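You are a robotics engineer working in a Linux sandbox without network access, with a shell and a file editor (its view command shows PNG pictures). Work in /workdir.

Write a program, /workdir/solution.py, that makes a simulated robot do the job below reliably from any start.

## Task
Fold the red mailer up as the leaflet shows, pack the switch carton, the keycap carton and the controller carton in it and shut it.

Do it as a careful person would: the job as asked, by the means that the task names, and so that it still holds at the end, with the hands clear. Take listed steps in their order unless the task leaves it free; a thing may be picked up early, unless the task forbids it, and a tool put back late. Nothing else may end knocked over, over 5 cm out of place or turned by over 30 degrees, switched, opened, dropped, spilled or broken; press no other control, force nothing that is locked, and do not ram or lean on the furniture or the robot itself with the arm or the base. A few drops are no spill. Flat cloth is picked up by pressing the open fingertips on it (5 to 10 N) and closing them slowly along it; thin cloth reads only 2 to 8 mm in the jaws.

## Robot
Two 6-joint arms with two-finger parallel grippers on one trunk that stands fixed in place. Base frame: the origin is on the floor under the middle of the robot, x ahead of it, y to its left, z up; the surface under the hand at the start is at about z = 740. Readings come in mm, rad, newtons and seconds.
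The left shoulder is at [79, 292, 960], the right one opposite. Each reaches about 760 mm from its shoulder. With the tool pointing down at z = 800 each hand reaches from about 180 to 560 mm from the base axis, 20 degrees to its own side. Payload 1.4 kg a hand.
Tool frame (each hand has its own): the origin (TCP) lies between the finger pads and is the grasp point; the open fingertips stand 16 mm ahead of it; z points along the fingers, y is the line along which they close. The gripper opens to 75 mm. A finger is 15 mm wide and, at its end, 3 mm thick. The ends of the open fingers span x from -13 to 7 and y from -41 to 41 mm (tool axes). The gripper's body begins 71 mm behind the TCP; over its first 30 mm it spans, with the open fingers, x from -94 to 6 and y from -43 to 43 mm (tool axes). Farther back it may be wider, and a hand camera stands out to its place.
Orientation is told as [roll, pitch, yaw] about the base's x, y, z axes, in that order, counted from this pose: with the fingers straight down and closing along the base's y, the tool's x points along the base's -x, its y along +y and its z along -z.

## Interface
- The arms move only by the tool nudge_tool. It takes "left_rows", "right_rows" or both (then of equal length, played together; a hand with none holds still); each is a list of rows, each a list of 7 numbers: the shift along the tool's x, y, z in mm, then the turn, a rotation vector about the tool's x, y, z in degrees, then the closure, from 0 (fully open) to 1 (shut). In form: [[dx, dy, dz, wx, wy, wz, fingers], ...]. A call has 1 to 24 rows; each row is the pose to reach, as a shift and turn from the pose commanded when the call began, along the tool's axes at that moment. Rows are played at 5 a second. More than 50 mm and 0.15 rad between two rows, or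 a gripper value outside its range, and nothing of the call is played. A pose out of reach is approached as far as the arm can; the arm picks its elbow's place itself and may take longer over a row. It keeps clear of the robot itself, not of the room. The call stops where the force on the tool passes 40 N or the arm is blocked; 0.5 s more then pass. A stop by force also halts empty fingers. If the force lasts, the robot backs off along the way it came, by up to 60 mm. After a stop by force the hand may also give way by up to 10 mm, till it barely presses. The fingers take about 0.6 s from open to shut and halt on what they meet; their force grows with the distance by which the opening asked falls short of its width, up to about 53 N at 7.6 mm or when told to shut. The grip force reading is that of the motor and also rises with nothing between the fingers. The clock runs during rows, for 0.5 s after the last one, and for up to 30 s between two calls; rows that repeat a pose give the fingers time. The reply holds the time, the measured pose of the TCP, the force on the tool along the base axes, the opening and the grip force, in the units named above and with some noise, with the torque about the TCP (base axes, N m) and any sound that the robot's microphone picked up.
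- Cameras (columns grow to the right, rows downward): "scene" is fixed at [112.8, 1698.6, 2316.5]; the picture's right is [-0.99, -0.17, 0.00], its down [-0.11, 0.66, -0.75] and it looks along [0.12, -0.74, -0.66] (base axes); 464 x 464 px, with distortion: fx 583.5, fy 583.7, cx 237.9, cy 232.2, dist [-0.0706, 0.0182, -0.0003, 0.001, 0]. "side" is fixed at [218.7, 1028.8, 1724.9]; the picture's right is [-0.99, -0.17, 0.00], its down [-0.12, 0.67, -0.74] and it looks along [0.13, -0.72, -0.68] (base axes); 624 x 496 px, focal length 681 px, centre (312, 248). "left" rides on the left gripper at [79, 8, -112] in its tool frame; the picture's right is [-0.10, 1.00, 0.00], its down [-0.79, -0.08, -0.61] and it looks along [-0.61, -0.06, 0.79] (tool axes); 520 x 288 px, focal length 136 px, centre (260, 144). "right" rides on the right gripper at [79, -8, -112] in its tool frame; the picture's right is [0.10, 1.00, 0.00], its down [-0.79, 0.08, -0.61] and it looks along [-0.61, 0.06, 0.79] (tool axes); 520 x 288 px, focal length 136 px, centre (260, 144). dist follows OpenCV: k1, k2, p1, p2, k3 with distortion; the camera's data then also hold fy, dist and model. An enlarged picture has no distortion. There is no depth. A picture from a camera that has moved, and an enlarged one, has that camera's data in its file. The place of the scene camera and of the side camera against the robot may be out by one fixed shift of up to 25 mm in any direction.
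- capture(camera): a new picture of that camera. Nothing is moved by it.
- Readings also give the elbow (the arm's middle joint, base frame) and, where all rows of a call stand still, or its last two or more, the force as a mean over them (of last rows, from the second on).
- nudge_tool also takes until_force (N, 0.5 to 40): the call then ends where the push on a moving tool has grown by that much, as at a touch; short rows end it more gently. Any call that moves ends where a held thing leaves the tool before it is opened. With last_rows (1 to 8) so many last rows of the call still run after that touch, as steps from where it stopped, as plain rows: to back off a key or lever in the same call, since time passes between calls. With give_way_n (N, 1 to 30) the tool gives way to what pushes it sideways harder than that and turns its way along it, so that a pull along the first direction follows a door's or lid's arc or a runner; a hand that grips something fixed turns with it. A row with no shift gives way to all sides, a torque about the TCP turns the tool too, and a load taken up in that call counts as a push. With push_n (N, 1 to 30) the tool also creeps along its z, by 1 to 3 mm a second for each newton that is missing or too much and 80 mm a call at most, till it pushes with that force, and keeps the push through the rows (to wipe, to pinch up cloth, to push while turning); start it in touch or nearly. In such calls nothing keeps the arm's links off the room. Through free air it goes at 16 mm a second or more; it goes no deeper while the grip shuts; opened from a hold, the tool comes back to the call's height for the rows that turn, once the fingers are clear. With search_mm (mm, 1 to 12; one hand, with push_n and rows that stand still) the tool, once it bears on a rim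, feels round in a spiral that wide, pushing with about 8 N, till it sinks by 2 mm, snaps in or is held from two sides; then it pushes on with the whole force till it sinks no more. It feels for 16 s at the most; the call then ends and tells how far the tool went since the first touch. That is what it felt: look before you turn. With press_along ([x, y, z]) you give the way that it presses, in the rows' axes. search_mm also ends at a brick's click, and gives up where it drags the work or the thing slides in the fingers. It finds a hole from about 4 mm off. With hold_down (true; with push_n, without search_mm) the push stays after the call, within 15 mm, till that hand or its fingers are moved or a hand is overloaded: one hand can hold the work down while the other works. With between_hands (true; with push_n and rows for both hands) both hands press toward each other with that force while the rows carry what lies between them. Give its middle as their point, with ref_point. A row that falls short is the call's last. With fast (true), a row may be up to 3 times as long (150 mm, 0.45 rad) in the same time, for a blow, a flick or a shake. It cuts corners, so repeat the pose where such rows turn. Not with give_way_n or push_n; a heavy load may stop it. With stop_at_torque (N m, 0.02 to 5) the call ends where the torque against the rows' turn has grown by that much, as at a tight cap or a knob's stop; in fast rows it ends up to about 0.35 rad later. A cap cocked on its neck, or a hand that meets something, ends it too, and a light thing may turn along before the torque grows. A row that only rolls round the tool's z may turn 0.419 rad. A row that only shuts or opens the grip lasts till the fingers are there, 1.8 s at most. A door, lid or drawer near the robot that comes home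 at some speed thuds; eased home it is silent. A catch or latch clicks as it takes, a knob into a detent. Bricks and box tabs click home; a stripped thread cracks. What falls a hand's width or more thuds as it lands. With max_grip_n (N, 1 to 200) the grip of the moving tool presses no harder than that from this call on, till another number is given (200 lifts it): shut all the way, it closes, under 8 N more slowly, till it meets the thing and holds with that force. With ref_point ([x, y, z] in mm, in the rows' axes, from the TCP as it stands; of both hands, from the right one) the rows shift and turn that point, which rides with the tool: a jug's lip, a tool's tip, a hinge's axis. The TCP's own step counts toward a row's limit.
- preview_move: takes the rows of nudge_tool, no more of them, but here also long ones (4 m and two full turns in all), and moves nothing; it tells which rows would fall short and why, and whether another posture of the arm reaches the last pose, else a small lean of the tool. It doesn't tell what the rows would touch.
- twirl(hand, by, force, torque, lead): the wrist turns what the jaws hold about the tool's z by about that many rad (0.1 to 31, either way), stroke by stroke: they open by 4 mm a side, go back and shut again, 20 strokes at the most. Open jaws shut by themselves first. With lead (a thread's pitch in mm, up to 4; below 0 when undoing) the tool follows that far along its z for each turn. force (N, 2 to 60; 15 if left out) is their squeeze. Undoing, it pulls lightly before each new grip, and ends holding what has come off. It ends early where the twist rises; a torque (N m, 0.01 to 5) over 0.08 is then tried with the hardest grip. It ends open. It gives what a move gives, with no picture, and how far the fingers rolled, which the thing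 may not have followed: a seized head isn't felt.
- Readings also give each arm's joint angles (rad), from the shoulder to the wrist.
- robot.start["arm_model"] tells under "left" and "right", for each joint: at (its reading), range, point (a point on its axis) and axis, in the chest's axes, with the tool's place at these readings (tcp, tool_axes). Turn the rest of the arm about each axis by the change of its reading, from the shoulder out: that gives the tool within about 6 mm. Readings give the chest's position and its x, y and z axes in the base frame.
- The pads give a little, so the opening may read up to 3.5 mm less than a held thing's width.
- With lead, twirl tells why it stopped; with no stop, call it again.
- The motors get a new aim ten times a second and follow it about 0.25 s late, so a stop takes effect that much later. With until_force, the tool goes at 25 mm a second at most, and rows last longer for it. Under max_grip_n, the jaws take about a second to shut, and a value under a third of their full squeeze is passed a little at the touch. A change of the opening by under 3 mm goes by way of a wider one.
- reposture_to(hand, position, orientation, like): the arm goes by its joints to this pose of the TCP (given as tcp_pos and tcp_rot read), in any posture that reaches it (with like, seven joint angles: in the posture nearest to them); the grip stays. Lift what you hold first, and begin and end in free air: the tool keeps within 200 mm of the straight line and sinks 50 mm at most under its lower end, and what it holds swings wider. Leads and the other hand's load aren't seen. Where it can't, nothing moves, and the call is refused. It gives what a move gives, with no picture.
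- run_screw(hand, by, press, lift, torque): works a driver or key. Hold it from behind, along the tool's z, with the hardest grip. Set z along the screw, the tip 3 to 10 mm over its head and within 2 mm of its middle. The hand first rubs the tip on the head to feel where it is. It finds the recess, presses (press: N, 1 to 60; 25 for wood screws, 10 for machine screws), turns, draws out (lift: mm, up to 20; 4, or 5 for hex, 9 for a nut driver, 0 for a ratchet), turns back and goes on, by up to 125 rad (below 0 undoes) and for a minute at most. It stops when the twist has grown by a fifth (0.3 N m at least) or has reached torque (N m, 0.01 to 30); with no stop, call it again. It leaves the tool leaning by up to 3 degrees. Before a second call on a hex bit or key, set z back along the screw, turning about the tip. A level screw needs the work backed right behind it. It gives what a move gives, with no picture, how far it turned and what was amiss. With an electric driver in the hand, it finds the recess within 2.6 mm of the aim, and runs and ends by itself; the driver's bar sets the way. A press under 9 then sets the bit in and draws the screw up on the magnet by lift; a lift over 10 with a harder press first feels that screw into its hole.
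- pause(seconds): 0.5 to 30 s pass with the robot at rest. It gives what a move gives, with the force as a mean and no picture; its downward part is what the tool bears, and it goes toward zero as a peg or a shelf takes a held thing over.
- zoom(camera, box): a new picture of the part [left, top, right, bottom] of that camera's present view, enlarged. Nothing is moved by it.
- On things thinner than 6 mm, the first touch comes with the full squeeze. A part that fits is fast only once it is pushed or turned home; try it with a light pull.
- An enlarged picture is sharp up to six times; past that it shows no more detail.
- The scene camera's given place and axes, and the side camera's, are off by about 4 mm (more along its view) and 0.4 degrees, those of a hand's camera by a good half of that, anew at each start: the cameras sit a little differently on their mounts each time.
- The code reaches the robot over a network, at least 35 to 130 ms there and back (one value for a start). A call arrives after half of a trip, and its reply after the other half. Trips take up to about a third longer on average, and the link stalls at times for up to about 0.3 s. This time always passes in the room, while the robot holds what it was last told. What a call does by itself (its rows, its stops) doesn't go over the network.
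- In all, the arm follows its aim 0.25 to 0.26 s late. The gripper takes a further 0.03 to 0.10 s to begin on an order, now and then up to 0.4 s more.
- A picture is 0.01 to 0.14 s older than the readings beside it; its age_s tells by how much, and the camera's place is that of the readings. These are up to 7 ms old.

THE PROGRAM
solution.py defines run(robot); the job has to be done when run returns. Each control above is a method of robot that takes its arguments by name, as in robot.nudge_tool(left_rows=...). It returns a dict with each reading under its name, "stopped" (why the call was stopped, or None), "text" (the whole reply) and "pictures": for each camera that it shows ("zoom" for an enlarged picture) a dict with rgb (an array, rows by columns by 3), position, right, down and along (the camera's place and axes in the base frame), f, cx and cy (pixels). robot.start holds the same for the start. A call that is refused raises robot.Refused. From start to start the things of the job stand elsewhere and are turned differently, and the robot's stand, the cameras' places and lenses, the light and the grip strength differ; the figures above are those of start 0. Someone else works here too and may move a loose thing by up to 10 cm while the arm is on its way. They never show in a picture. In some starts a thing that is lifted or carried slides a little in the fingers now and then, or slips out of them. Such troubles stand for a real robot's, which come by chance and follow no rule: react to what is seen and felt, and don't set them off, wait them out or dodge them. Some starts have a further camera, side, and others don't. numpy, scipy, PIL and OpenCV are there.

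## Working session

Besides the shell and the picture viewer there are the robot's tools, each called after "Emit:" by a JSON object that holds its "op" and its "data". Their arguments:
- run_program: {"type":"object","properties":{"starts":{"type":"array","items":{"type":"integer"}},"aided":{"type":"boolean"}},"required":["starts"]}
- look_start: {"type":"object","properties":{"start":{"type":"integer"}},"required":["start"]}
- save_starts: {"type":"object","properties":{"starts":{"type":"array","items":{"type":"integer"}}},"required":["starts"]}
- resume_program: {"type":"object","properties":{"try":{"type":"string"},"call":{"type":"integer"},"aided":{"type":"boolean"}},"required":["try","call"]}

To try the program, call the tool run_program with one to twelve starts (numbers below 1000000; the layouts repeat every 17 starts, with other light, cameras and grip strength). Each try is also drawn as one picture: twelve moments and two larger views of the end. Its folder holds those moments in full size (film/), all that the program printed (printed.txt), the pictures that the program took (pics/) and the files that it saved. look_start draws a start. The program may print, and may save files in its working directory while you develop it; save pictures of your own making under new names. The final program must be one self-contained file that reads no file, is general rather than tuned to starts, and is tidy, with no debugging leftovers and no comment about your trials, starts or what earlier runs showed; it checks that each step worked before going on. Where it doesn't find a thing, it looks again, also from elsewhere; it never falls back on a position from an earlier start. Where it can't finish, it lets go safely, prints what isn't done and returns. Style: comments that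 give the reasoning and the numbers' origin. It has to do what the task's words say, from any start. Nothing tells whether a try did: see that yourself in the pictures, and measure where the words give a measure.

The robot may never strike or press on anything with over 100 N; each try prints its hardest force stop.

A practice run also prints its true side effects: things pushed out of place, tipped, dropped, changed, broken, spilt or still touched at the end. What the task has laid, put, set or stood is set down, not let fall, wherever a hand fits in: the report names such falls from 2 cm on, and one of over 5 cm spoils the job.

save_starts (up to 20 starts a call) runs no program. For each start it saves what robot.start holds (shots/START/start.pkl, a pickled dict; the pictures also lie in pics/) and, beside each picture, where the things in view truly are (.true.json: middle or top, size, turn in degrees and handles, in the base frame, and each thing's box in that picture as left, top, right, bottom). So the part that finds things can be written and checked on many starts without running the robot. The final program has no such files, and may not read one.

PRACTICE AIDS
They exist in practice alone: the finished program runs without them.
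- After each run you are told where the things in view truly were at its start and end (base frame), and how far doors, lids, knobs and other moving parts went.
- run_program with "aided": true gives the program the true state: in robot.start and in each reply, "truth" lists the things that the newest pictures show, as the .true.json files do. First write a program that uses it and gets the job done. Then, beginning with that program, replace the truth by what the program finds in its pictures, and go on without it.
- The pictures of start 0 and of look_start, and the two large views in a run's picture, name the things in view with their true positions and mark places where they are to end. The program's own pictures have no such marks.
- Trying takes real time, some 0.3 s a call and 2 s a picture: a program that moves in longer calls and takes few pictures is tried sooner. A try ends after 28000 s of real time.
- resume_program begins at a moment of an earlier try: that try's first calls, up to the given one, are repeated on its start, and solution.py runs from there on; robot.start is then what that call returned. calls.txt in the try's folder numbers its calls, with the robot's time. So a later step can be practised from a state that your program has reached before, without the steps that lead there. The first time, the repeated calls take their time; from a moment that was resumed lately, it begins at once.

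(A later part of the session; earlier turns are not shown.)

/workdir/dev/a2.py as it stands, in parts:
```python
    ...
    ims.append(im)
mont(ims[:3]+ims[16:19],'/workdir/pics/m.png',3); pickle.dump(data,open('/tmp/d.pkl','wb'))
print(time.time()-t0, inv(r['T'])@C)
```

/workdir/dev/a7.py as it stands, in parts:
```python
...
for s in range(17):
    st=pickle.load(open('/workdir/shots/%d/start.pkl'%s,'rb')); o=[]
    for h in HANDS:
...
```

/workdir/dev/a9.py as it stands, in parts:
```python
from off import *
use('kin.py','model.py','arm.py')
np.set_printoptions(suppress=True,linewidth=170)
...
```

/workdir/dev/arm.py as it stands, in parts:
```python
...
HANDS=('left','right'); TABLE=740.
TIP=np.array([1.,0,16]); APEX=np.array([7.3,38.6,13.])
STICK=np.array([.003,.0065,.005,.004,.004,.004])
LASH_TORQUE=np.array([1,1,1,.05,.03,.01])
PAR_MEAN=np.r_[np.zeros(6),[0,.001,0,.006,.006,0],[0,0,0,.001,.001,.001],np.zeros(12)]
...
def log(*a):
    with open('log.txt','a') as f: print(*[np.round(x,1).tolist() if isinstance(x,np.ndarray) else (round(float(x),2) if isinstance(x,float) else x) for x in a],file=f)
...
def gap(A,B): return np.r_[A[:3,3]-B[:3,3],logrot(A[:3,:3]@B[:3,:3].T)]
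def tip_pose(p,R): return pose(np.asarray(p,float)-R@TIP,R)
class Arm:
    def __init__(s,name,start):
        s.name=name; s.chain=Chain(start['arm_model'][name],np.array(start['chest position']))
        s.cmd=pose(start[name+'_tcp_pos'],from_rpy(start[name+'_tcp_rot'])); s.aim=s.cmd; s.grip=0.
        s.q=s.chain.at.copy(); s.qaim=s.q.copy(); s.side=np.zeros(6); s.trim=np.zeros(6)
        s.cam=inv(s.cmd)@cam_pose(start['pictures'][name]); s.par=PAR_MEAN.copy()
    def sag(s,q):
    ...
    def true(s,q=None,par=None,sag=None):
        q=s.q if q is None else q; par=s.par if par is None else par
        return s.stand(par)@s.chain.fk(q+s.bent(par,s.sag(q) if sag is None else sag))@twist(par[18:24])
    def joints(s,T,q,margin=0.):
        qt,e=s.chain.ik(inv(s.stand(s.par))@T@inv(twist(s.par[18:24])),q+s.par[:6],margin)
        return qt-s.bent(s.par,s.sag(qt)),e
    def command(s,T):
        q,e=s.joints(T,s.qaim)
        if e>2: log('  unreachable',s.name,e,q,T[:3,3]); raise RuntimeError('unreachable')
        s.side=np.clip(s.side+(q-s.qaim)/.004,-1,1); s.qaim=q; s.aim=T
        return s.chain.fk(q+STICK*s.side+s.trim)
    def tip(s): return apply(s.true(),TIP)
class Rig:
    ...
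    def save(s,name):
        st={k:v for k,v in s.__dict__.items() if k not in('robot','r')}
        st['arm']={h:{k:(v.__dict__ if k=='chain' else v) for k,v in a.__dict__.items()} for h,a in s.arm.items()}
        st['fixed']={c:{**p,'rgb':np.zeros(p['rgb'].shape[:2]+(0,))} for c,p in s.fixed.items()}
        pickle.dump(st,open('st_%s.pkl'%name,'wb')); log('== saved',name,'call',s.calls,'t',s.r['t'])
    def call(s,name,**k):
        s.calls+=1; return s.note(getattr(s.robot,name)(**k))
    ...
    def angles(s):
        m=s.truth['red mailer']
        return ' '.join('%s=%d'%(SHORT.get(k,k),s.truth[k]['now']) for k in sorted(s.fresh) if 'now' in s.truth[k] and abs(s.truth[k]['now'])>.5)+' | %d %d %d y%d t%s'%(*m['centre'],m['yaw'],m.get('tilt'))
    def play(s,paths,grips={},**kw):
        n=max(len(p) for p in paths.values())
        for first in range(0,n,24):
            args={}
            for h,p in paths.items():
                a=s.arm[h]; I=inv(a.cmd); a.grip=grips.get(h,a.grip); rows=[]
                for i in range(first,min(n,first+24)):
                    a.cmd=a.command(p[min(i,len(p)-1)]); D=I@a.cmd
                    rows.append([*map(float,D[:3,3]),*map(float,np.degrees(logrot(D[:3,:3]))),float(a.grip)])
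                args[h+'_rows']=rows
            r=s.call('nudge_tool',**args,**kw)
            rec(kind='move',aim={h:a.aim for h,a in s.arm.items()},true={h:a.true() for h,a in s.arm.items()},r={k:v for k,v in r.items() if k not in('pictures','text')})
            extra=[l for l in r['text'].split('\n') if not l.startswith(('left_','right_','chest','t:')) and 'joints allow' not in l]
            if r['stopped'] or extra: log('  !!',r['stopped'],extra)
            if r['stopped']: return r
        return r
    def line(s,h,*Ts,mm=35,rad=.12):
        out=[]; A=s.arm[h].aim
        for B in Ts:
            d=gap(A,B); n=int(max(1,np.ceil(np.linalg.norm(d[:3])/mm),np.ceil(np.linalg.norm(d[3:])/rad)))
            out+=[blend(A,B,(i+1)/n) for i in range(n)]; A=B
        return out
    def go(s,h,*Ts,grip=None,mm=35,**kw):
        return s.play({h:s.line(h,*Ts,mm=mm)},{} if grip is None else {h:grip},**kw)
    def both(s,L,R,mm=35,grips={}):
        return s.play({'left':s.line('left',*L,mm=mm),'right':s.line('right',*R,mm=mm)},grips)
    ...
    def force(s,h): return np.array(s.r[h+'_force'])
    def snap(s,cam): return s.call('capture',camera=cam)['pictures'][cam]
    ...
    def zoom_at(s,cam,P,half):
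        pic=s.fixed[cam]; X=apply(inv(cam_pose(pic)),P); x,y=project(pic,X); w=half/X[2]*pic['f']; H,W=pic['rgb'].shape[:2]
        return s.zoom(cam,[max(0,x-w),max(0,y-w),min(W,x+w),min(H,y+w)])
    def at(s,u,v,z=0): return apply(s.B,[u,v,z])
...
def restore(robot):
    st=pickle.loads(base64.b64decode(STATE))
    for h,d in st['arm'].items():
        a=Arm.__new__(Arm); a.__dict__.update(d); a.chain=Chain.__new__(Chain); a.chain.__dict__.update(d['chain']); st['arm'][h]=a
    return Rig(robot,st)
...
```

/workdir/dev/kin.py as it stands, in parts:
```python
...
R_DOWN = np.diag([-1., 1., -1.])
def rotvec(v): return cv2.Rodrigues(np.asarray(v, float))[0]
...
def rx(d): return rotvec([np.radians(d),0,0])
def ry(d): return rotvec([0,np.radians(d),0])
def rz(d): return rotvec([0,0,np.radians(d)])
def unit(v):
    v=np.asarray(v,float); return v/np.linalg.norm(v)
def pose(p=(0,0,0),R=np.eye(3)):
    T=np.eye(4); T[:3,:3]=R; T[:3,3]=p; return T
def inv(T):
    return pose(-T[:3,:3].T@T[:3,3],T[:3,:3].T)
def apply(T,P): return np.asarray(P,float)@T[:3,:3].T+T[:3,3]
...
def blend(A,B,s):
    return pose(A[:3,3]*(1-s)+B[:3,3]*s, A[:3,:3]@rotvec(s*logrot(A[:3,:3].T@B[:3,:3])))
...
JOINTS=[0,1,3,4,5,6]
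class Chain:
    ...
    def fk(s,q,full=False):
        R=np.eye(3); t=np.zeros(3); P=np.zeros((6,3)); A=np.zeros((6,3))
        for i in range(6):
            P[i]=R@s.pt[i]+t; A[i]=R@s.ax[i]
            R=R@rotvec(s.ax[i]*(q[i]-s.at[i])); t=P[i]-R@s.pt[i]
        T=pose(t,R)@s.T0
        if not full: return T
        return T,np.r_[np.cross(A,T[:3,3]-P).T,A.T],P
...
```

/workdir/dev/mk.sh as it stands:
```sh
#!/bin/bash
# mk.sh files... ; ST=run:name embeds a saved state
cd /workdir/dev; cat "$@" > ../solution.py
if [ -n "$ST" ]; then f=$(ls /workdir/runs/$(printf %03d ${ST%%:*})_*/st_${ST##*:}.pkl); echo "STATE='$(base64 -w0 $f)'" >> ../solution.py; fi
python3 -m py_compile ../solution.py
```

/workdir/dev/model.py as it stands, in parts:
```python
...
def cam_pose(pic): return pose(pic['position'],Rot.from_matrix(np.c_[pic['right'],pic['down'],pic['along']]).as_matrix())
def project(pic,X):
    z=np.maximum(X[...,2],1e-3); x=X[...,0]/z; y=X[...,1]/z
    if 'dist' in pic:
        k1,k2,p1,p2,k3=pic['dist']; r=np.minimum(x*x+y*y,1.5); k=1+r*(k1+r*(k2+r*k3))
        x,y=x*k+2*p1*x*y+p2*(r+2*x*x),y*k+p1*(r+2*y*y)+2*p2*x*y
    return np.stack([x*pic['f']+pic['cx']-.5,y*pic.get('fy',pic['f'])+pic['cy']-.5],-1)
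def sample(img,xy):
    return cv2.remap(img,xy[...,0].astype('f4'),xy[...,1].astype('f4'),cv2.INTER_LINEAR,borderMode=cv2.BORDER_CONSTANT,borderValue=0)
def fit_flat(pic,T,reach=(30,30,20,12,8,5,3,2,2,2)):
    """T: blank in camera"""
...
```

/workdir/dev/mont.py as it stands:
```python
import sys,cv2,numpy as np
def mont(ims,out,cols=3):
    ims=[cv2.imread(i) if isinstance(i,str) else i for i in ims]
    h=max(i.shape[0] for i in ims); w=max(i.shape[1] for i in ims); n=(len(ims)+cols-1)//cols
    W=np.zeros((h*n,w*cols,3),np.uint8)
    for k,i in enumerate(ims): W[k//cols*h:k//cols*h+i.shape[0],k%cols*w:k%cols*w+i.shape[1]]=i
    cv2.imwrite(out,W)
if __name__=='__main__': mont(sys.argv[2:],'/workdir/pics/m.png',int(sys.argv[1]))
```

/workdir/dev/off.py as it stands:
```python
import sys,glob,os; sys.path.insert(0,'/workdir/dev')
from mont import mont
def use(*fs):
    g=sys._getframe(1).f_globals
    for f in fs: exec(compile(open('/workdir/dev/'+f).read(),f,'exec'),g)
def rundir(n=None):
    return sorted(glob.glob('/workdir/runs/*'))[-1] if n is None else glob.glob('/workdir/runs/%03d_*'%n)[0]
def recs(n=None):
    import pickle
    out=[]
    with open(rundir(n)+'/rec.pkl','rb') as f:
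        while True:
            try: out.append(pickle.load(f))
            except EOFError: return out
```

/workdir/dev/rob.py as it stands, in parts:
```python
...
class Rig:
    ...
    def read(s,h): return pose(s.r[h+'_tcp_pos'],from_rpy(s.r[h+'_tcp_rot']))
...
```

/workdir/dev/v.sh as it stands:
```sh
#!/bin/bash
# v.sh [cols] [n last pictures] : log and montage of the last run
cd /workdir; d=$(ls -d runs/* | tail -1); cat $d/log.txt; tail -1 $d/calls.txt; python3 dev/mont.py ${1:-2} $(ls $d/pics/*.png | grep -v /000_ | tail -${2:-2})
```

Emit:
{"op": "run_program", "data": {"starts": [3], "aided": true}}

```text
start 3: the program ran to its end; ended at 26 s after 49 calls; force stops 0; side effects: none; picture: runs/010_start3/film.png
truly, at the start (base frame, mm): red mailer middle [313.0, 25.0, 741.0], turned -89.0 degrees; switch carton middle [493.0, 246.0, 749.0], turned -125.0 degrees; red mailer inside top [317.0, 25.0, 743.0], turned -89.0 degrees; keycap carton middle [352.0, -318.0, 748.0], turned -103.0 degrees; controller carton middle [471.0, -212.0, 748.0], turned -173.0 degrees; red mailer right inner wall middle [317.0, -161.0, 741.0], turned to -0.0 degrees (shut 90.0, open 0.0); red mailer right wall top middle [316.0, -130.0, 741.0], turned to -0.0 degrees (shut 90.0, open 0.0); red mailer right outer wall middle [316.0, -97.0, 741.0], turned to -0.0 degrees (shut 90.0, open 0.0); red mailer right back ear middle [394.0, -85.0, 741.0], turned to 0.0 degrees (shut 90.0, open 0.0); red mailer right front ear middle [236.0, -89.0, 741.0], turned to -0.0 degrees (shut 90.0, open 0.0); red mailer left front ear middle [231.0, 135.0, 741.0], turned to -0.0 degrees (shut 90.0, open 0.0); red mailer front wall middle [232.0, 23.0,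 741.0], turned to 0.0 degrees (shut 90.0, open 0.0); red mailer right lid wing middle [475.0, -74.0, 741.0], turned to 0.0 degrees (shut 90.0, open 0.0); red mailer left outer wall middle [309.0, 147.0, 741.0], turned to -0.0 degrees (shut 90.0, open 0.0); red mailer left wall top middle [309.0, 180.0, 741.0], turned to -0.0 degrees (shut 90.0, open 0.0); red mailer left inner wall middle [308.0, 211.0, 741.0], turned to -0.0 degrees (shut 90.0, open 0.0)
truly, at the end (base frame, mm): red mailer middle [313.0, 25.0, 741.0], turned -89.0 degrees; switch carton middle [493.0, 246.0, 749.0], turned -125.0 degrees; red mailer inside top [317.0, 25.0, 743.0], turned -89.0 degrees; keycap carton middle [352.0, -318.0, 748.0], turned -103.0 degrees; controller carton middle [471.0, -212.0, 748.0], turned -173.0 degrees; red mailer right outer wall middle [316.0, -97.0, 741.0], turned to -0.0 degrees (shut 90.0, open 0.0); red mailer right wall top middle [316.0, -130.0, 741.0], turned to -0.0 degrees (shut 90.0, open 0.0); red mailer right back ear middle [394.0, -85.0, 741.0], turned to 0.0 degrees (shut 90.0, open 0.0); red mailer right inner wall middle [317.0, -161.0, 741.0], turned to -0.0 degrees (shut 90.0, open 0.0); red mailer left outer wall middle [309.0, 147.0, 741.0], turned to -0.0 degrees (shut 90.0, open 0.0); red mailer left back ear middle [389.0, 139.0, 741.0], turned to 0.0 degrees (shut 90.0, open 0.0); red mailer left wall top middle [309.0, 180.0, 741.0], turned to -0.0 degrees (shut 90.0, open 0.0); red mailer right front ear middle [236.0, -89.0, 741.0], turned to -0.0 degrees (shut 90.0, open 0.0); red mailer left front ear middle [231.0, 135.0, 741.0], turned to -0.0 degrees (shut 90.0, open 0.0); red mailer left inner wall middle [308.0, 211.0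, 741.0], turned to -0.0 degrees (shut 90.0, open 0.0); red mailer right lid wing middle [475.0, -74.0, 741.0], turned to 0.0 degrees (shut 90.0, open 0.0)
truly, parts that move: red mailer right inner wall turns from 90 (shut) to 0 (open) degrees: -0 at the start, -0 to -0 on the way, -0 at the end; red mailer right wall top turns from 90 (shut) to 0 (open) degrees: -0 at the start, -0 to -0 on the way, -0 at the end; red mailer right outer wall turns from 90 (shut) to 0 (open) degrees: -0 at the start, -0 to -0 on the way, -0 at the end; red mailer right back ear turns from 90 (shut) to 0 (open) degrees: 0 at the start, 0 to 0 on the way, 0 at the end; red mailer right front ear turns from 90 (shut) to 0 (open) degrees: -0 at the start, -0 to -0 on the way, -0 at the end; red mailer left front ear turns from 90 (shut) to 0 (open) degrees: -0 at the start, -0 to -0 on the way, -0 at the end; red mailer front wall turns from 90 (shut) to 0 (open) degrees: 0 at the start, 0 to 0 on the way, 0 at the end; red mailer right lid wing turns from 90 (shut) to 0 (open) degrees: 0 at the start, 0 to 0 on the way, 0 at the end
```

```bash
cd /workdir; d=$(ls -d runs/* | tail -1); cut -c1-250 $d/log.txt
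```

```text
-30 down 160 ["row 19: the arm would meet the robot's body"]
-30 yaw90 200 ["row 15: the arm would meet the robot's body"]
-30 yaw45 190 ["row 16: the arm would meet the robot's body"]
-30 yaw135 250 ["row 10: the arm would meet the robot's body"]
-30 y90lean10 220 ["row 13: the arm would meet the robot's body"]
-30 y90lean30 250 ["row 10: the arm would meet the robot's body"]
-30 pitch-30 310 ["row 4: the arm would meet the robot's body"]
-30 pitch20 140 ["row 21: the arm would meet the robot's body"]
-30 y90p45 200 ["row 15: the arm would meet the robot's body"]
-30 roll60 260 ["row 9: the arm would meet the robot's body"]
-150 down 160 ["row 19: the arm would meet the robot's body"]
-150 yaw90 200 ["row 15: the arm would meet the robot's body"]
-150 yaw45 190 ["row 16: the arm would meet the robot's body"]
-150 yaw135 250 ["row 10: the arm would meet the robot's body"]
-150 y90lean10 220 ["row 13: the arm would meet the robot's body"]
-150 y90lean30 250 ["row 10: the arm would meet the robot's body"]
-150 pitch-30 310 ["row 4: the arm would meet the robot's body"]
-150 pitch20 140 ["row 21: the arm would meet the robot's body"]
-150 y90p45 200 ["row 15: the arm would meet the robot's body"]
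-150 roll60 260 ["row 9: the arm would meet the robot's body"]
15.6
down down 150 ['row 9: the arm would meet the other arm']
down roll25 70 ['row 17: the arm would meet the other arm']
down roll45 0 ['row 24: the arm would meet the other arm']
down y90 160 ['row 8: the arm would meet the other arm']
down y90p45 10 ['row 23: the arm would meet the other arm']
roll25 down 50 ['row 19: the arm would meet the other arm']
roll25 roll25 None []
roll25 roll45 None []
roll25 y90 90 ['row 15: the arm would meet the other arm']
roll25 y90p45 None []
roll45 down None []
roll45 roll25 None []
roll45 roll45 None []
roll45 y90 50 ['row 19: the arm would meet the other arm']
roll45 y90p45 None []
y-90p45 down 40 ['row 20: the arm would meet the other arm']
y-90p45 roll25 None []
y-90p45 roll45 None []
y-90p45 y90 80 ['row 16: the arm would meet the other arm']
y-90p45 y90p45 None []
every row is in reach
```

```bash
cd /workdir/dev; cat > a10.py <<'EOF'
from off import *
use('kin.py','model.py')
import json
ims=[]
for s in range(17):
    st=pickle.load(open('/workdir/shots/%d/start.pkl'%s,'rb'))
    X,Y=np.meshgrid(np.arange(900,0,-3.),np.arange(600,-600,-3.),indexing='ij')
    P=np.stack([X,Y,0*X+741],-1); L=[]
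    for c in('side','scene','left','right'):
        p=st['pictures'][c]; C=apply(inv(cam_pose(p)),P); xy=project(p,C); xy[C[...,2]<1]=-99
        im=sample(p['rgb'],xy).astype(float); L.append(im*200/np.percentile(im[im.sum(2)>0][:,0],85))
    L=np.array(L); sc=L[...,0]-L[...,2]+L[...,0]*.3; k=sc.argmax(0)
    im=np.take_along_axis(L,k[None,...,None],0)[0].clip(0,255).astype('u1')[...,::-1].copy()
    for x in range(100,900,100): cv2.line(im,(0,(900-x)//3),(400,(900-x)//3),(255,0,0),1) if x in(100,600,700) else 0
    cv2.putText(im,str(s),(5,20),0,.7,(0,255,255),2); ims.append(im)
mont(ims,'/workdir/pics/m.png',5)
def tri(obs):
    A=np.zeros((3,3));b=np.zeros(3)
    for s,c,x,y in obs:
        p=pickle.load(open('/workdir/shots/%d/start.pkl'%s,'rb'))['pictures'][c]; C=cam_pose(p); d=unit(C[:3,:3]@[(x-p['cx'])/p['f'],(y-p['cy'])/p['f'],1]); M=np.eye(3)-np.outer(d,d); A+=M;b+=M@C[:3,3]
    return np.linalg.solve(A,b).round(0)
print('top front left',tri([(0,'side',413,397),(3,'side',456,339),(4,'side',1032-624,867-496),(13,'side',1016-624,396)]))
print('bot front left',tri([(0,'side',412,429),(3,'side',456,355),(4,'side',1031-624,892-496),(13,'side',1016-624,414)]))
print('top back left',tri([(0,'side',579,432),(3,'side',555,307),(4,'side',1162-624,869-496),(13,'side',1149-624,405)]))
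EOF
python3 a10.py
```

```text
top front left [166. 418. 849.]
bot front left [162. 428. 796.]
top back left [-83. 411. 836.]
```

View /workdir/pics/m.png

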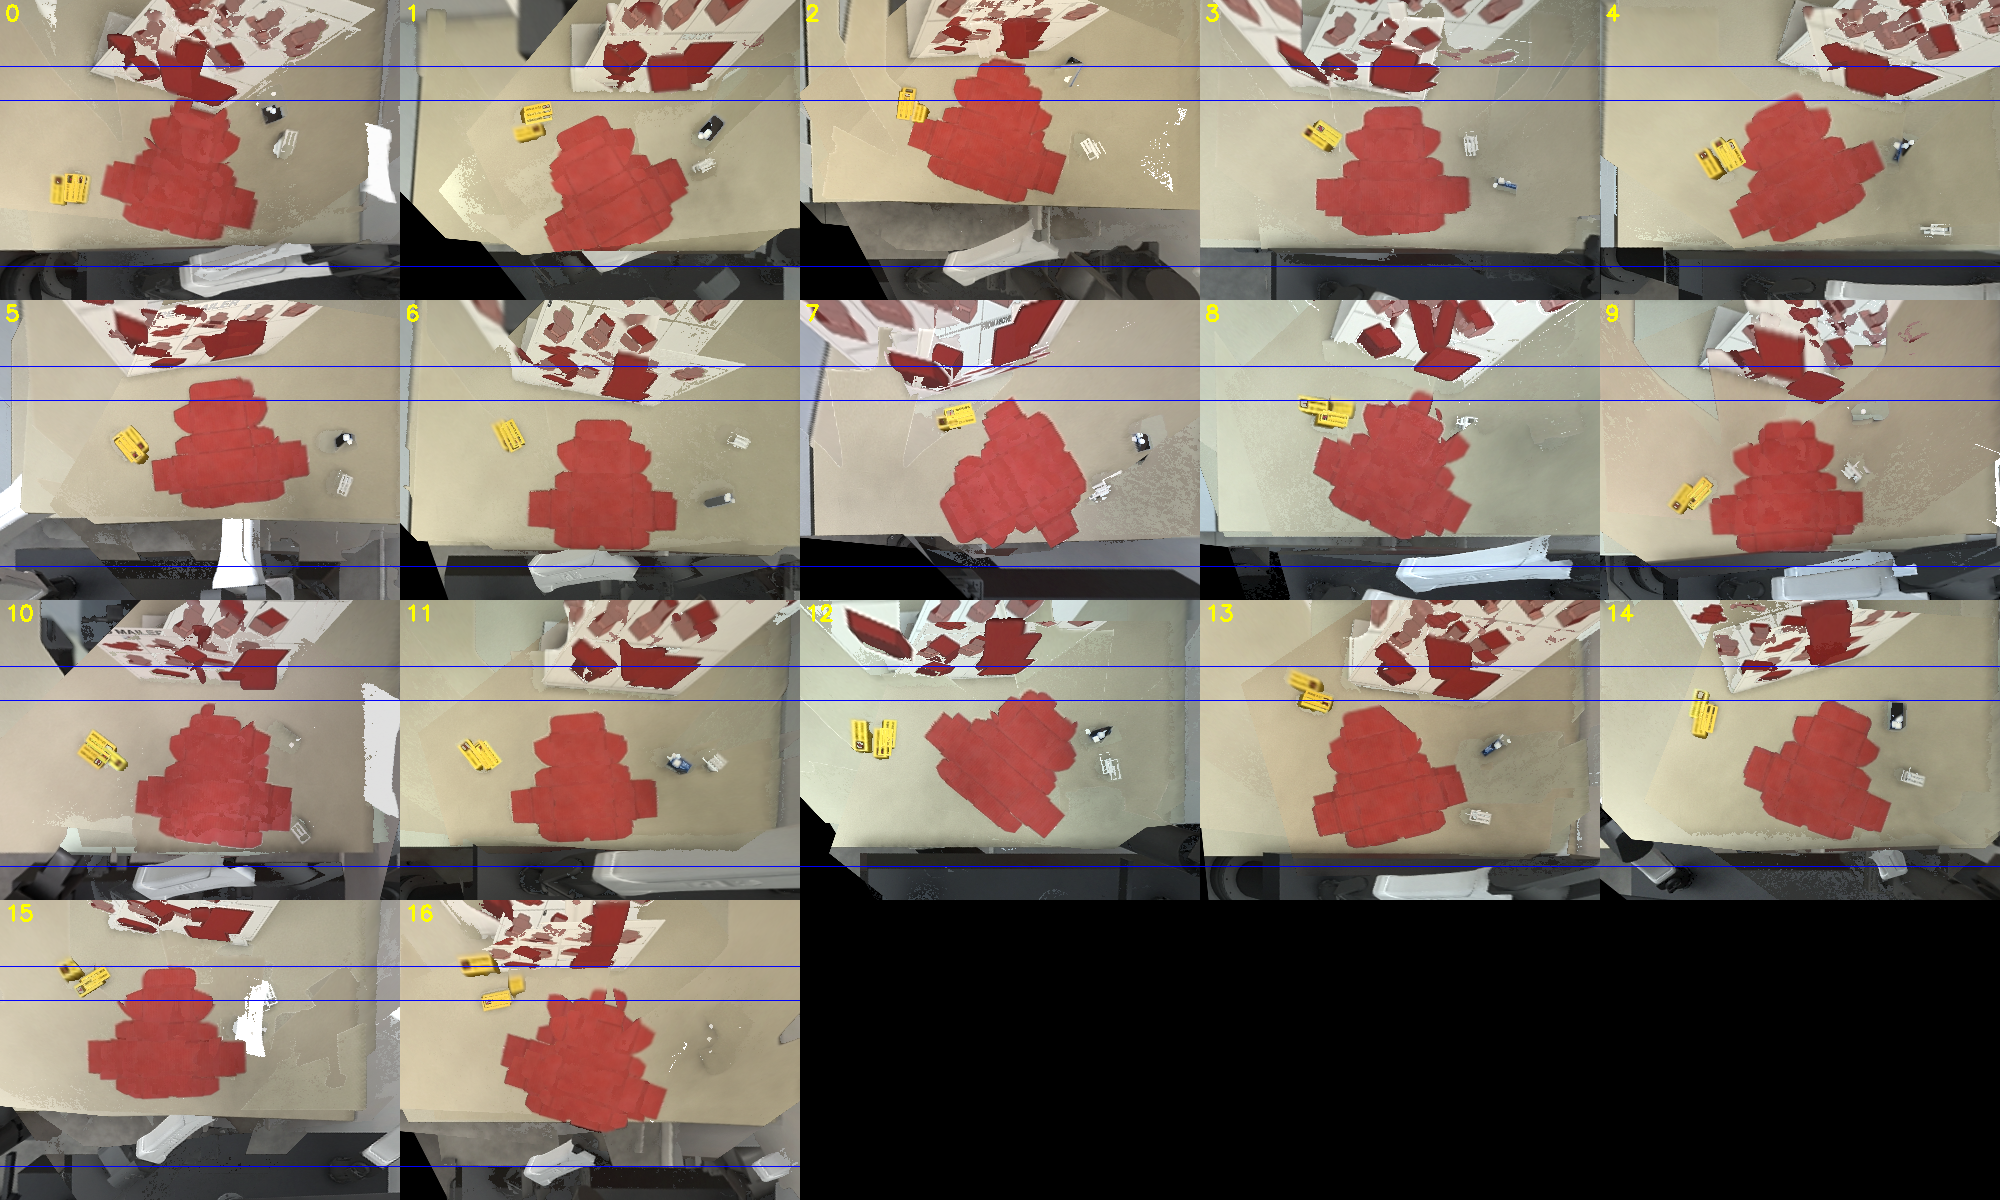

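```bash
cd /workdir/dev; cat > x.py <<'EOF'
def arc(g,hinge,out,r,a0,a1,n,Rm,turn=0.):
    o=np.array([*out,0.]); ax=np.array([out[1],-out[0],0.]); Ts=[]
    for a in np.linspace(a0,a1,n):
        p=np.array([*hinge,1.5])+r*(o*np.cos(np.radians(a))+np.array([0,0,np.sin(np.radians(a))]))
        Ts.append(tip_pose(g.at(*p),rotvec(g.B[:3,:3]@ax*np.radians(a*turn))@Rm))
    return Ts
def loc(g,h): return apply(inv(g.B),g.arm[h].tip())
def refit(g,h):
    a=g.arm[h]; T,n,res=fit_flat(g.snap(h),inv(a.true()@a.cam)@g.B); B=a.true()@a.cam@T
    g.B=pose([*B[:2,3],TABLE],rz(np.degrees(np.arctan2(B[1,0],B[0,0])))); log('refit',B[:3,3],n,res,g.angles())
def st(g,h,*a): log(*a,loc(g,h),g.force(h),g.angles())
EOF
cat > e7.py <<'EOF'
def run(robot):
    g=restore(robot)
    hl=rx(-25)@R_DOWN; hr=rx(25)@R_DOWN
    g.go('right',tip_pose(g.at(70,10,40),hr),tip_pose(g.at(70,10,10),hr)); g.go('right',tip_pose(g.at(70,10,-10),hr),mm=10)
    g.both([tip_pose(g.at(-70,45,-10),hl)],[tip_pose(g.at(70,45,-10),hr)],mm=8); st(g,'left'); st(g,'right')
    g.go('right',tip_pose(g.at(70,45,10),hr),tip_pose(g.at(120,0,60),hr)); g.B=g.B@pose([0,28,0]); refit(g,'right')
    Rm=ry(-10)@rz(90)@R_DOWN
    g.go('right',tip_pose(g.at(150,-116,60),Rm),tip_pose(g.at(80,-116,30),Rm))
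    g.zoom_at('scene',g.at(0,-80,0),130)
    g.go('right',tip_pose(g.at(80,-116,-1),Rm),mm=10); st(g,'right')
    g.go('right',tip_pose(g.at(80,-95,-1),Rm),mm=10); st(g,'right')
    g.save('edge')
    for a0,a1 in((0,15),(15,30),(30,45),(45,60)):
        g.go('right',*arc(g,(80,-51.5),(0,-1),45,a0,a1,3,Rm)[1:]); st(g,'right',a1)
    g.zoom_at('scene',g.at(0,-80,0),130)
    g.go('right',tip_pose(g.at(80,-116,50),Rm)); st(g,'right')
    g.call('pause',seconds=3); st(g,'right')
EOF
ST=9:held ./mk.sh kin.py model.py arm.py x.py e7.py
```

```text
(no output)
```

Emit:
{"op": "resume_program", "data": {"try": "009_start3", "call": 36, "aided": true}}

```text
start 3: the program ran to its end; ended at 72 s after 16 calls; force stops 0; side effects: spares box is still touched; picture: runs/011_start3/film.png
truly, at the start (base frame, mm): red mailer middle [313.0, 25.0, 741.0], turned -89.0 degrees; switch carton middle [493.0, 246.0, 749.0], turned -125.0 degrees; red mailer inside top [317.0, 25.0, 743.0], turned -89.0 degrees; keycap carton middle [352.0, -318.0, 748.0], turned -103.0 degrees; controller carton middle [471.0, -212.0, 748.0], turned -173.0 degrees; red mailer right inner wall middle [317.0, -161.0, 741.0], turned to -0.0 degrees (shut 90.0, open 0.0); red mailer right wall top middle [316.0, -130.0, 741.0], turned to -0.0 degrees (shut 90.0, open 0.0); red mailer right outer wall middle [316.0, -97.0, 741.0], turned to -0.0 degrees (shut 90.0, open 0.0); red mailer right back ear middle [394.0, -85.0, 741.0], turned to 0.0 degrees (shut 90.0, open 0.0); red mailer right front ear middle [236.0, -89.0, 741.0], turned to -0.0 degrees (shut 90.0, open 0.0); red mailer left front ear middle [231.0, 135.0, 741.0], turned to -0.0 degrees (shut 90.0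, open 0.0); red mailer front wall middle [232.0, 23.0, 741.0], turned to 0.0 degrees (shut 90.0, open 0.0); red mailer right lid wing middle [475.0, -74.0, 741.0], turned to 0.0 degrees (shut 90.0, open 0.0); red mailer left outer wall middle [309.0, 147.0, 741.0], turned to -0.0 degrees (shut 90.0, open 0.0); red mailer left wall top middle [309.0, 180.0, 741.0], turned to -0.0 degrees (shut 90.0, open 0.0); red mailer left inner wall middle [308.0, 211.0, 741.0], turned to -0.0 degrees (shut 90.0, open 0.0)
truly, at the end (base frame, mm): red mailer middle [322.0, 21.0, 741.0], turned -88.0 degrees; switch carton middle [493.0, 246.0, 749.0], turned -125.0 degrees; red mailer inside top [326.0, 21.0, 743.0], turned -88.0 degrees; keycap carton middle [352.0, -318.0, 748.0], turned -103.0 degrees; controller carton middle [471.0, -212.0, 748.0], turned -173.0 degrees; red mailer left outer wall middle [318.0, 144.0, 742.0], turned to 0.1 degrees (shut 90.0, open 0.0); red mailer left back ear middle [397.0, 136.0, 742.0], turned to 0.0 degrees (shut 90.0, open 0.0); red mailer left wall top middle [317.0, 176.0, 742.0], turned to -0.0 degrees (shut 90.0, open 0.0); red mailer left front ear middle [239.0, 131.0, 742.0], turned to 0.0 degrees (shut 90.0, open 0.0); red mailer back wall middle [403.0, 24.0, 741.0], turned to 0.0 degrees (shut 90.0, open 0.0); red mailer left inner wall middle [316.0, 207.0, 742.0], turned to -0.0 degrees (shut 90.0, open 0.0); red mailer right front ear middle [247.0, -94.0, 742.0], turned to 0.0 degrees (shut 90.0, open 0.0); red mailer front wall middle [242.0, 18.0, 742.0], turned to 0.1 degrees (shut 90.0, open 0.0); red mailer left lid wing middle [478.0, 130.0, 742.0], turned to 0.0 degrees (shut 90.0, open 0.0); red mailer right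 outer wall middle [326.0, -101.0, 742.0], turned to 0.0 degrees (shut 90.0, open 0.0); red mailer lid middle [481.0, 27.0, 742.0], turned to -0.0 degrees (shut 90.0, open 0.0)
truly, parts that move: red mailer right inner wall turns from 90 (shut) to 0 (open) degrees: -0 at the start, -0 to -0 on the way, 0 at the end; red mailer right wall top turns from 90 (shut) to 0 (open) degrees: -0 at the start, -0 to -0 on the way, 0 at the end; red mailer right outer wall turns from 90 (shut) to 0 (open) degrees: -0 at the start, -0 to 0.1 on the way, 0 at the end; red mailer right back ear turns from 90 (shut) to 0 (open) degrees: 0 at the start, 0 to 0 on the way, 0 at the end; red mailer right front ear turns from 90 (shut) to 0 (open) degrees: -0 at the start, -0 to -0 on the way, 0 at the end; red mailer left front ear turns from 90 (shut) to 0 (open) degrees: -0 at the start, -0 to -0 on the way, 0 at the end; red mailer front wall turns from 90 (shut) to 0 (open) degrees: 0 at the start, 0 to 0.1 on the way, 0.1 at the end; red mailer right lid wing turns from 90 (shut) to 0 (open) degrees: 0 at the start, 0 to 0 on the way, 0 at the end
```

```bash
/workdir/dev/v.sh
```

```text
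[-70.7, 14.7, 3.5] [-3.6, 2.9, 8.7]  | 317 23 741 y-88 t0
[68.7, 19.9, 4.1] [-3.3, -2.7, 6.1]  | 317 23 741 y-88 t0
refit [323.4, 21.5, 739.9] 304 0.06  | 319 22 741 y-88 t0
  !! None ["right hand out of reach, approached as far as the arm can: row 16 (row 16: the arm would meet the robot's body; short by 15.0 mm and 0.0 rad)"]
  !! None ["right hand out of reach, approached as far as the arm can: row 1 (row 1: the arm would meet the robot's body; short by 10.0 mm and 0.017 rad)"]
[117.4, -116.3, 45.3] [-0.2, -0.1, -0.1]  | 320 22 741 y-88 t0
[113.5, -93.1, 46.2] [-0.8, -0.4, -1.0]  | 321 22 741 y-88 t0
== saved edge call 45 t 62.9
15 [112.7, -91.5, 61.0] [-0.2, -0.3, -1.0]  | 321 22 741 y-88 t0
30 [113.1, -86.9, 72.4] [-0.1, 0.6, -1.4]  | 321 22 741 y-88 t0
45 [112.6, -80.5, 81.5] [-0.3, 0.4, -0.6]  | 321 21 741 y-88 t0
60 [113.5, -71.8, 87.7] [-0.5, -0.1, -0.1]  | 321 21 741 y-88 t0
[114.6, -114.8, 98.2] [1.3, 1.7, -0.6]  | 322 21 741 y-88 t0
[114.8, -114.9, 97.7] [1.2, 1.6, -0.4]  | 322 21 741 y-88 t0
52 72.1 s pause
```

```bash
cd /workdir/dev; cat > a11.py <<'EOF'
from off import *
use('kin.py','model.py','arm.py')
np.set_printoptions(suppress=True,linewidth=170)
class Rb: start={}
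STATE=base64.b64encode(open(rundir(9)+'/st_cal.pkl','rb').read()); g=restore(Rb)
for run in (9,11):
  for r in recs(run)[-14 if run==9 else 0:][:5]:
    if r['kind']!='move': continue
    for h in HANDS:
        a=g.arm[h]; q=np.array(r['r'][h+'_joint angles'])[JOINTS]; F=np.array(r['r'][h+'_force']); M=np.array(r['r'][h+'_ft_torque'])
        if np.linalg.norm(F)<5: continue
        qc,_=a.joints(r['aim'][h],q); _,J,_=a.chain.fk(q,True); tau=J.T@np.r_[F/1000,M]
        print(h,((q-qc)*1000).round(0),tau.round(2),(tau/(q-qc)).round(0))
EOF
python3 a11.py
```

```text
left [ -9. -35.  -3.  44. -21.   1.] [-0.3  -1.98  0.07  0.82 -0.52  0.08] [ 34.  56. -25.  19.  25.  86.]
left [ -9. -35.  -3.  42. -21.   1.] [-0.85 -2.68 -0.8   0.45 -0.33  0.03] [ 97.  76. 299.  11.  16.  30.]
right [ -7. -34.  -2.  41. -23.  -1.] [-0.96 -2.63 -0.29  0.69 -0.29 -0.02] [133.  77. 124.  17.  13.  14.]
left [  2. -24.  13. 119. -60.  10.] [-0.08 -1.66  0.71  1.34 -0.6   0.07] [-38.  69.  55.  11.  10.   7.]
right [  2. -24.   6. 101. -71.   2.] [ 0.01 -1.17  0.73  1.07 -0.51  0.1 ] [  4.  49. 124.  11.   7.  54.]
left [  2. -24.  13. 108. -62.  10.] [ 0.32 -1.29  0.92  1.27 -0.68  0.07] [149.  53.  71.  12.  11.   8.]
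left [  2. -24.  11. 103. -62.  10.] [ 0.47 -1.53  0.64  1.19 -0.76  0.1 ] [221.  63.  58.  12.  12.  10.]
```

```bash
cd /workdir/dev; python3 - <<'EOF'
s=open('arm.py').read()
a=s.index("    def command("); b=s.index("    def tip(s)")
s=s[:a]+'''    def give(s,q):
        F,J,_=s.chain.fk(q,True); return (J[:3]+np.cross(J[3:].T,F[:3,:3]@TIP).T).T/1000/SPRING[:,None]
    def command(s,T,F):
        q,e=s.joints(T,s.qaim)
        if e>2: log('  unreachable',s.name,e,q,T[:3,3]); raise RuntimeError('unreachable')
        qc=q+s.give(q)@F
        s.side=np.clip(s.side+(q-s.qaim)/.004,-1,1); s.qaim=q; s.aim=T; s.push=F; s.qcmd=qc+STICK*s.side+s.trim
        return s.chain.fk(s.qcmd)
    def felt(s):
        w=np.array([.2,.2,.2,1,1,1])*SPRING/10
        return np.linalg.lstsq(s.give(s.q)*w[:,None],(s.qcmd-s.q-STICK*s.side)*w,rcond=None)[0]
'''+s[b:]
s=s.replace("s.trim=np.zeros(6)","s.trim=np.zeros(6); s.push=np.zeros(3); s.qcmd=s.q.copy()").replace("LASH_TORQUE=","SPRING=np.array([80,80,80,10,10,10.])\nLASH_TORQUE=")
s=s.replace("a.cmd=a.command(p[min(i,len(p)-1)])","a.cmd=a.command(*p[min(i,len(p)-1)])")
s=s.replace("            if r['stopped']: return r\n","            if r['stopped']: return r\n            if 'out of reach' in r['text']: raise RuntimeError('short')\n")
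a=s.index("    def line("); b=s.index("    def go(")
s=s[:a]+'''    def line(s,h,*Ts,mm=35,rad=.11):
        out=[]; A,F=s.arm[h].aim,s.arm[h].push
        for B in Ts:
            B,G=B if isinstance(B,tuple) else (B,np.zeros(3)); G=np.asarray(G,float); dF=np.linalg.norm(G-F)
            d=gap(A,B); n=int(max(1,np.ceil(np.linalg.norm(d[:3])/mm+dF/4),np.ceil(np.linalg.norm(d[3:])/rad+dF/5)))
            out+=[(blend(A,B,k),F+(G-F)*k) for k in np.arange(1,n+1)/n]; A,F=B,G
        return out
'''+s[b:]
s=s.replace("""        a=Arm.__new__(Arm); a.__dict__.update(d)""","""        a=Arm.__new__(Arm); a.push=np.zeros(3); a.qcmd=d['q']; a.__dict__.update(d)""")
open('arm.py','w').write(s)
s=open('x.py').read()
s=s.replace("g.force(h),g.angles())","'F',g.B[:3,:3].T@g.arm[h].felt(),g.angles())")
s+='''def W(g,u,v,z,Rm,F=(0,0,0)): return tip_pose(g.at(u,v,z),Rm),g.B[:3,:3]@np.array(F,float)
'''
open('x.py','w').write(s)
EOF
cat > e7.py <<'EOF'
def run(robot):
    g=restore(robot)
    hl=rx(-25)@R_DOWN; hr=rx(25)@R_DOWN
    g.both([W(g,-70,10,30,hl),W(g,-70,10,8,hl)],[W(g,70,10,40,hr),W(g,70,10,8,hr)])
    g.both([W(g,-70,10,3,hl,(0,0,-3))],[W(g,70,10,3,hr,(0,0,-3))]); st(g,'left'); st(g,'right')
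    g.both([W(g,-70,55,3,hl,(0,1.5,-3))],[W(g,70,55,3,hr,(0,1.5,-3))],mm=8); st(g,'left'); st(g,'right')
    v=loc(g,'left')[1]
    g.both([W(g,-70,v,3,hl,(0,0,-12))],[W(g,70,v,10,hr),W(g,120,0,60,hr)]); g.B=g.B@pose([0,v-10,0]); refit(g,'right');st(g,'left')
    Rm=ry(-10)@rz(90)@R_DOWN
    g.go('right',W(g,150,-116,60,Rm),W(g,80,-116,30,Rm))
    g.zoom_at('scene',g.at(0,-80,0),130)
    g.go('right',W(g,80,-115,0,Rm,(0,0,-1)),mm=10); st(g,'right')
    g.go('right',W(g,80,-111.5,0,Rm,(0,3,-1)),mm=10); st(g,'right')
    g.save('edge')
    def lift(a0,a1,n):
        return [(T,g.B[:3,:3]@np.array([0,3*np.cos(a)+.5*np.sin(a),-3*np.sin(a)+.5*np.cos(a)])) for T,a in zip(arc(g,(80,-53.5),(0,-1),58,a0,a1,n,Rm),np.radians(np.linspace(a0,a1,n)))]
    for a0,a1 in((0,15),(15,30),(30,45),(45,60)):
        g.go('right',*lift(a0,a1,3)[1:]); st(g,'right',a1)
    g.zoom_at('scene',g.at(0,-80,0),130)
    g.go('right',W(g,80,-116,70,Rm)); st(g,'right')
    g.call('pause',seconds=3); st(g,'right')
EOF
ST=9:cal ./mk.sh kin.py model.py arm.py x.py e7.py
```

```text
(no output)
```

Emit:
{"op": "resume_program", "data": {"try": "009_start3", "call": 33, "aided": true}}

```text
start 3: the program ran to its end; ended at 71 s after 16 calls; force stops 0; side effects: spares box is still touched; picture: runs/012_start3/film.png
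truly, at the start (base frame, mm): red mailer middle [313.0, 25.0, 741.0], turned -89.0 degrees; switch carton middle [493.0, 246.0, 749.0], turned -125.0 degrees; red mailer inside top [317.0, 25.0, 743.0], turned -89.0 degrees; keycap carton middle [352.0, -318.0, 748.0], turned -103.0 degrees; controller carton middle [471.0, -212.0, 748.0], turned -173.0 degrees; red mailer right inner wall middle [317.0, -161.0, 741.0], turned to -0.0 degrees (shut 90.0, open 0.0); red mailer right wall top middle [316.0, -130.0, 741.0], turned to -0.0 degrees (shut 90.0, open 0.0); red mailer right outer wall middle [316.0, -97.0, 741.0], turned to -0.0 degrees (shut 90.0, open 0.0); red mailer right back ear middle [394.0, -85.0, 741.0], turned to 0.0 degrees (shut 90.0, open 0.0); red mailer right front ear middle [236.0, -89.0, 741.0], turned to -0.0 degrees (shut 90.0, open 0.0); red mailer left front ear middle [231.0, 135.0, 741.0], turned to -0.0 degrees (shut 90.0, open 0.0); red mailer front wall middle [232.0, 23.0, 741.0], turned to 0.0 degrees (shut 90.0, open 0.0); red mailer right lid wing middle [475.0, -74.0, 741.0], turned to 0.0 degrees (shut 90.0, open 0.0); red mailer left outer wall middle [309.0, 147.0, 741.0], turned to -0.0 degrees (shut 90.0, open 0.0); red mailer left wall top middle [309.0, 180.0, 741.0], turned to -0.0 degrees (shut 90.0, open 0.0); red mailer left inner wall middle [308.0, 211.0, 741.0], turned to -0.0 degrees (shut 90.0, open 0.0)
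truly, at the end (base frame, mm): red mailer middle [349.0, 25.0, 741.0], turned -87.0 degrees; switch carton middle [493.0, 246.0, 749.0], turned -125.0 degrees; red mailer inside top [353.0, 25.0, 743.0], turned -87.0 degrees; keycap carton middle [352.0, -318.0, 748.0], turned -103.0 degrees; controller carton middle [471.0, -212.0, 748.0], turned -173.0 degrees; red mailer left outer wall middle [344.0, 147.0, 741.0], turned to 0.0 degrees (shut 90.0, open 0.0); red mailer left back ear middle [423.0, 140.0, 742.0], turned to 0.0 degrees (shut 90.0, open 0.0); red mailer left wall top middle [342.0, 179.0, 742.0], turned to 0.0 degrees (shut 90.0, open 0.0); red mailer right front ear middle [275.0, -91.0, 742.0], turned to 0.0 degrees (shut 90.0, open 0.0); red mailer back wall middle [430.0, 28.0, 741.0], turned to 0.0 degrees (shut 90.0, open 0.0); red mailer left front ear middle [265.0, 133.0, 742.0], turned to 0.0 degrees (shut 90.0, open 0.0); red mailer left inner wall middle [341.0, 211.0, 742.0], turned to 0.0 degrees (shut 90.0, open 0.0); red mailer front wall middle [269.0, 21.0, 742.0], turned to 0.1 degrees (shut 90.0, open 0.0); red mailer left lid wing middle [504.0, 135.0, 742.0], turned to 0.0 degrees (shut 90.0, open 0.0); red mailer right outer wall middle [354.0, -98.0, 742.0], turned to 0.0 degrees (shut 90.0, open 0.0); red mailer lid middle [508.0, 32.0, 742.0], turned to -0.0 degrees (shut 90.0, open 0.0)
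truly, parts that move: red mailer right inner wall turns from 90 (shut) to 0 (open) degrees: -0 at the start, -0 to -0 on the way, -0 at the end; red mailer right wall top turns from 90 (shut) to 0 (open) degrees: -0 at the start, -0 to -0 on the way, -0 at the end; red mailer right outer wall turns from 90 (shut) to 0 (open) degrees: -0 at the start, -0 to -0 on the way, 0 at the end; red mailer right back ear turns from 90 (shut) to 0 (open) degrees: 0 at the start, 0 to 0.1 on the way, 0.1 at the end; red mailer right front ear turns from 90 (shut) to 0 (open) degrees: -0 at the start, -0 to -0 on the way, 0 at the end; red mailer left front ear turns from 90 (shut) to 0 (open) degrees: -0 at the start, -0 to -0 on the way, 0 at the end; red mailer front wall turns from 90 (shut) to 0 (open) degrees: 0 at the start, 0 to 0.1 on the way, 0.1 at the end; red mailer right lid wing turns from 90 (shut) to 0 (open) degrees: 0 at the start, 0 to 0 on the way, 0 at the end
```

```bash
/workdir/dev/v.sh
```

```text
[-72.6, 9.6, 3.5] F [1.0, -0.1, -4.1]  | 313 25 741 y-89 t0
[71.4, 9.6, 3.4] F [-0.7, 0.0, -3.7]  | 313 25 741 y-89 t0
[-71.4, 52.4, 4.0] F [0.5, 1.9, -4.1]  | 347 25 741 y-88 t0
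[72.3, 53.5, 3.6] F [-0.7, 1.8, -4.1]  | 347 25 741 y-88 t0
refit [351.4, 24.4, 740.8] 310 0.07  | 347 25 741 y-89 t0
[-72.5, 15.7, 2.6] F [0.3, 0.1, -12.2]  | 347 25 741 y-89 t0
[80.9, -117.7, 0.2] F [-0.0, 0.5, -1.7]  | 347 25 741 y-89 t0
[79.4, -107.6, 0.7] F [-0.1, 2.1, -0.7]  | 348 25 741 y-88 t0
== saved edge call 42 t 62.1
15 [72.5, -95.2, 19.8] F [0.3, 0.7, 0.0]  | 349 25 741 y-87 t0
30 [74.0, -89.8, 32.6] F [0.2, 0.1, 0.3]  | 349 25 741 y-87 t0
45 [77.3, -83.1, 43.0] F [-0.1, -0.2, 0.1]  | 349 25 741 y-87 t0
60 [78.0, -74.1, 50.1] F [0.0, -0.3, 0.5]  | 349 25 741 y-87 t0
[81.2, -115.2, 69.5] F [-0.1, -0.5, 0.7]  | 349 25 741 y-87 t0
[81.3, -115.4, 69.3] F [-0.1, -0.5, 0.8]  | 349 25 741 y-87 t0
49 71.2 s pause
```

```bash
cd /workdir/dev; cat > e8.py <<'EOF'
def run(robot):
    g=restore(robot); Rm=ry(-10)@rz(90)@R_DOWN
    g.zoom_at('scene',g.at(80,-108,5),45)
    g.zoom_at('left',None,0) if 0 else None
    g.go('left',W(g,-70,15,3,rx(-25)@R_DOWN,(0,-2,-20)))
    for F,z,Fz in((4,0,-2),(6,0,-2),(6,0,0),(6,1,.5),(6,2,1),(6,4,1.5),(6,6,2),(6,10,2)):
        g.go('right',W(g,80,-109,z,Rm,(0,F,Fz))); st(g,'right',F,z,Fz)
        if z in(2,6) or (F,Fz)==(6,-2): g.zoom_at('scene',g.at(80,-108,5),45)
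EOF
ST=12:edge ./mk.sh kin.py model.py arm.py x.py e8.py
```

```text
(no output)
```

Emit:
{"op": "resume_program", "data": {"try": "012_start3", "call": 42, "aided": true}}

```text
start 3: the program ran to its end; ended at 71 s after 13 calls; force stops 0; side effects: spares box is still touched; picture: runs/013_start3/film.png
truly, at the start (base frame, mm): red mailer middle [313.0, 25.0, 741.0], turned -89.0 degrees; switch carton middle [493.0, 246.0, 749.0], turned -125.0 degrees; red mailer inside top [317.0, 25.0, 743.0], turned -89.0 degrees; keycap carton middle [352.0, -318.0, 748.0], turned -103.0 degrees; controller carton middle [471.0, -212.0, 748.0], turned -173.0 degrees; red mailer right inner wall middle [317.0, -161.0, 741.0], turned to -0.0 degrees (shut 90.0, open 0.0); red mailer right wall top middle [316.0, -130.0, 741.0], turned to -0.0 degrees (shut 90.0, open 0.0); red mailer right outer wall middle [316.0, -97.0, 741.0], turned to -0.0 degrees (shut 90.0, open 0.0); red mailer right back ear middle [394.0, -85.0, 741.0], turned to 0.0 degrees (shut 90.0, open 0.0); red mailer right front ear middle [236.0, -89.0, 741.0], turned to -0.0 degrees (shut 90.0, open 0.0); red mailer left front ear middle [231.0, 135.0, 741.0], turned to -0.0 degrees (shut 90.0, open 0.0); red mailer front wall middle [232.0, 23.0, 741.0], turned to 0.0 degrees (shut 90.0, open 0.0); red mailer right lid wing middle [475.0, -74.0, 741.0], turned to 0.0 degrees (shut 90.0, open 0.0); red mailer left outer wall middle [309.0, 147.0, 741.0], turned to -0.0 degrees (shut 90.0, open 0.0); red mailer left wall top middle [309.0, 180.0, 741.0], turned to -0.0 degrees (shut 90.0, open 0.0); red mailer left inner wall middle [308.0, 211.0, 741.0], turned to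 -0.0 degrees (shut 90.0, open 0.0)
truly, at the end (base frame, mm): red mailer middle [352.0, 24.0, 741.0], turned -86.0 degrees; switch carton middle [493.0, 246.0, 749.0], turned -125.0 degrees; red mailer inside top [356.0, 24.0, 743.0], turned -86.0 degrees; keycap carton middle [352.0, -318.0, 748.0], turned -103.0 degrees; controller carton middle [471.0, -212.0, 748.0], turned -173.0 degrees; red mailer left outer wall middle [343.0, 146.0, 741.0], turned to 0.0 degrees (shut 90.0, open 0.0); red mailer right front ear middle [282.0, -94.0, 742.0], turned to 0.0 degrees (shut 90.0, open 0.0); red mailer front wall middle [272.0, 18.0, 742.0], turned to 1.3 degrees (shut 90.0, open 0.0); red mailer left back ear middle [422.0, 142.0, 742.0], turned to 0.0 degrees (shut 90.0, open 0.0); red mailer left wall top middle [340.0, 178.0, 742.0], turned to -0.0 degrees (shut 90.0, open 0.0); red mailer back wall middle [432.0, 30.0, 741.0], turned to 0.0 degrees (shut 90.0, open 0.0); red mailer left front ear middle [264.0, 130.0, 742.0], turned to 0.0 degrees (shut 90.0, open 0.0); red mailer left inner wall middle [338.0, 210.0, 742.0], turned to -0.0 degrees (shut 90.0, open 0.0); red mailer right outer wall middle [362.0, -98.0, 742.0], turned to 0.2 degrees (shut 90.0, open 0.0); red mailer right wall top middle [364.0, -131.0, 742.0], turned to -0.0 degrees (shut 90.0, open 0.0); red mailer left lid wing middle [503.0, 139.0, 742.0], turned to 0.0 degrees (shut 90.0, open 0.0)
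truly, parts that move: red mailer right inner wall turns from 90 (shut) to 0 (open) degrees: -0 at the start, -0 to -0 on the way, -0 at the end; red mailer right wall top turns from 90 (shut) to 0 (open) degrees: -0 at the start, -0 to -0 on the way, -0 at the end; red mailer right outer wall turns from 90 (shut) to 0 (open) degrees: -0 at the start, -0 to 0.2 on the way, 0.2 at the end; red mailer right back ear turns from 90 (shut) to 0 (open) degrees: 0 at the start, 0 to 0 on the way, 0 at the end; red mailer right front ear turns from 90 (shut) to 0 (open) degrees: -0 at the start, -0 to -0 on the way, 0 at the end; red mailer left front ear turns from 90 (shut) to 0 (open) degrees: -0 at the start, -0 to -0 on the way, 0 at the end; red mailer front wall turns from 90 (shut) to 0 (open) degrees: 0 at the start, 0 to 1.3 on the way, 1.3 at the end; red mailer right lid wing turns from 90 (shut) to 0 (open) degrees: 0 at the start, 0 to 0 on the way, 0 at the end
```

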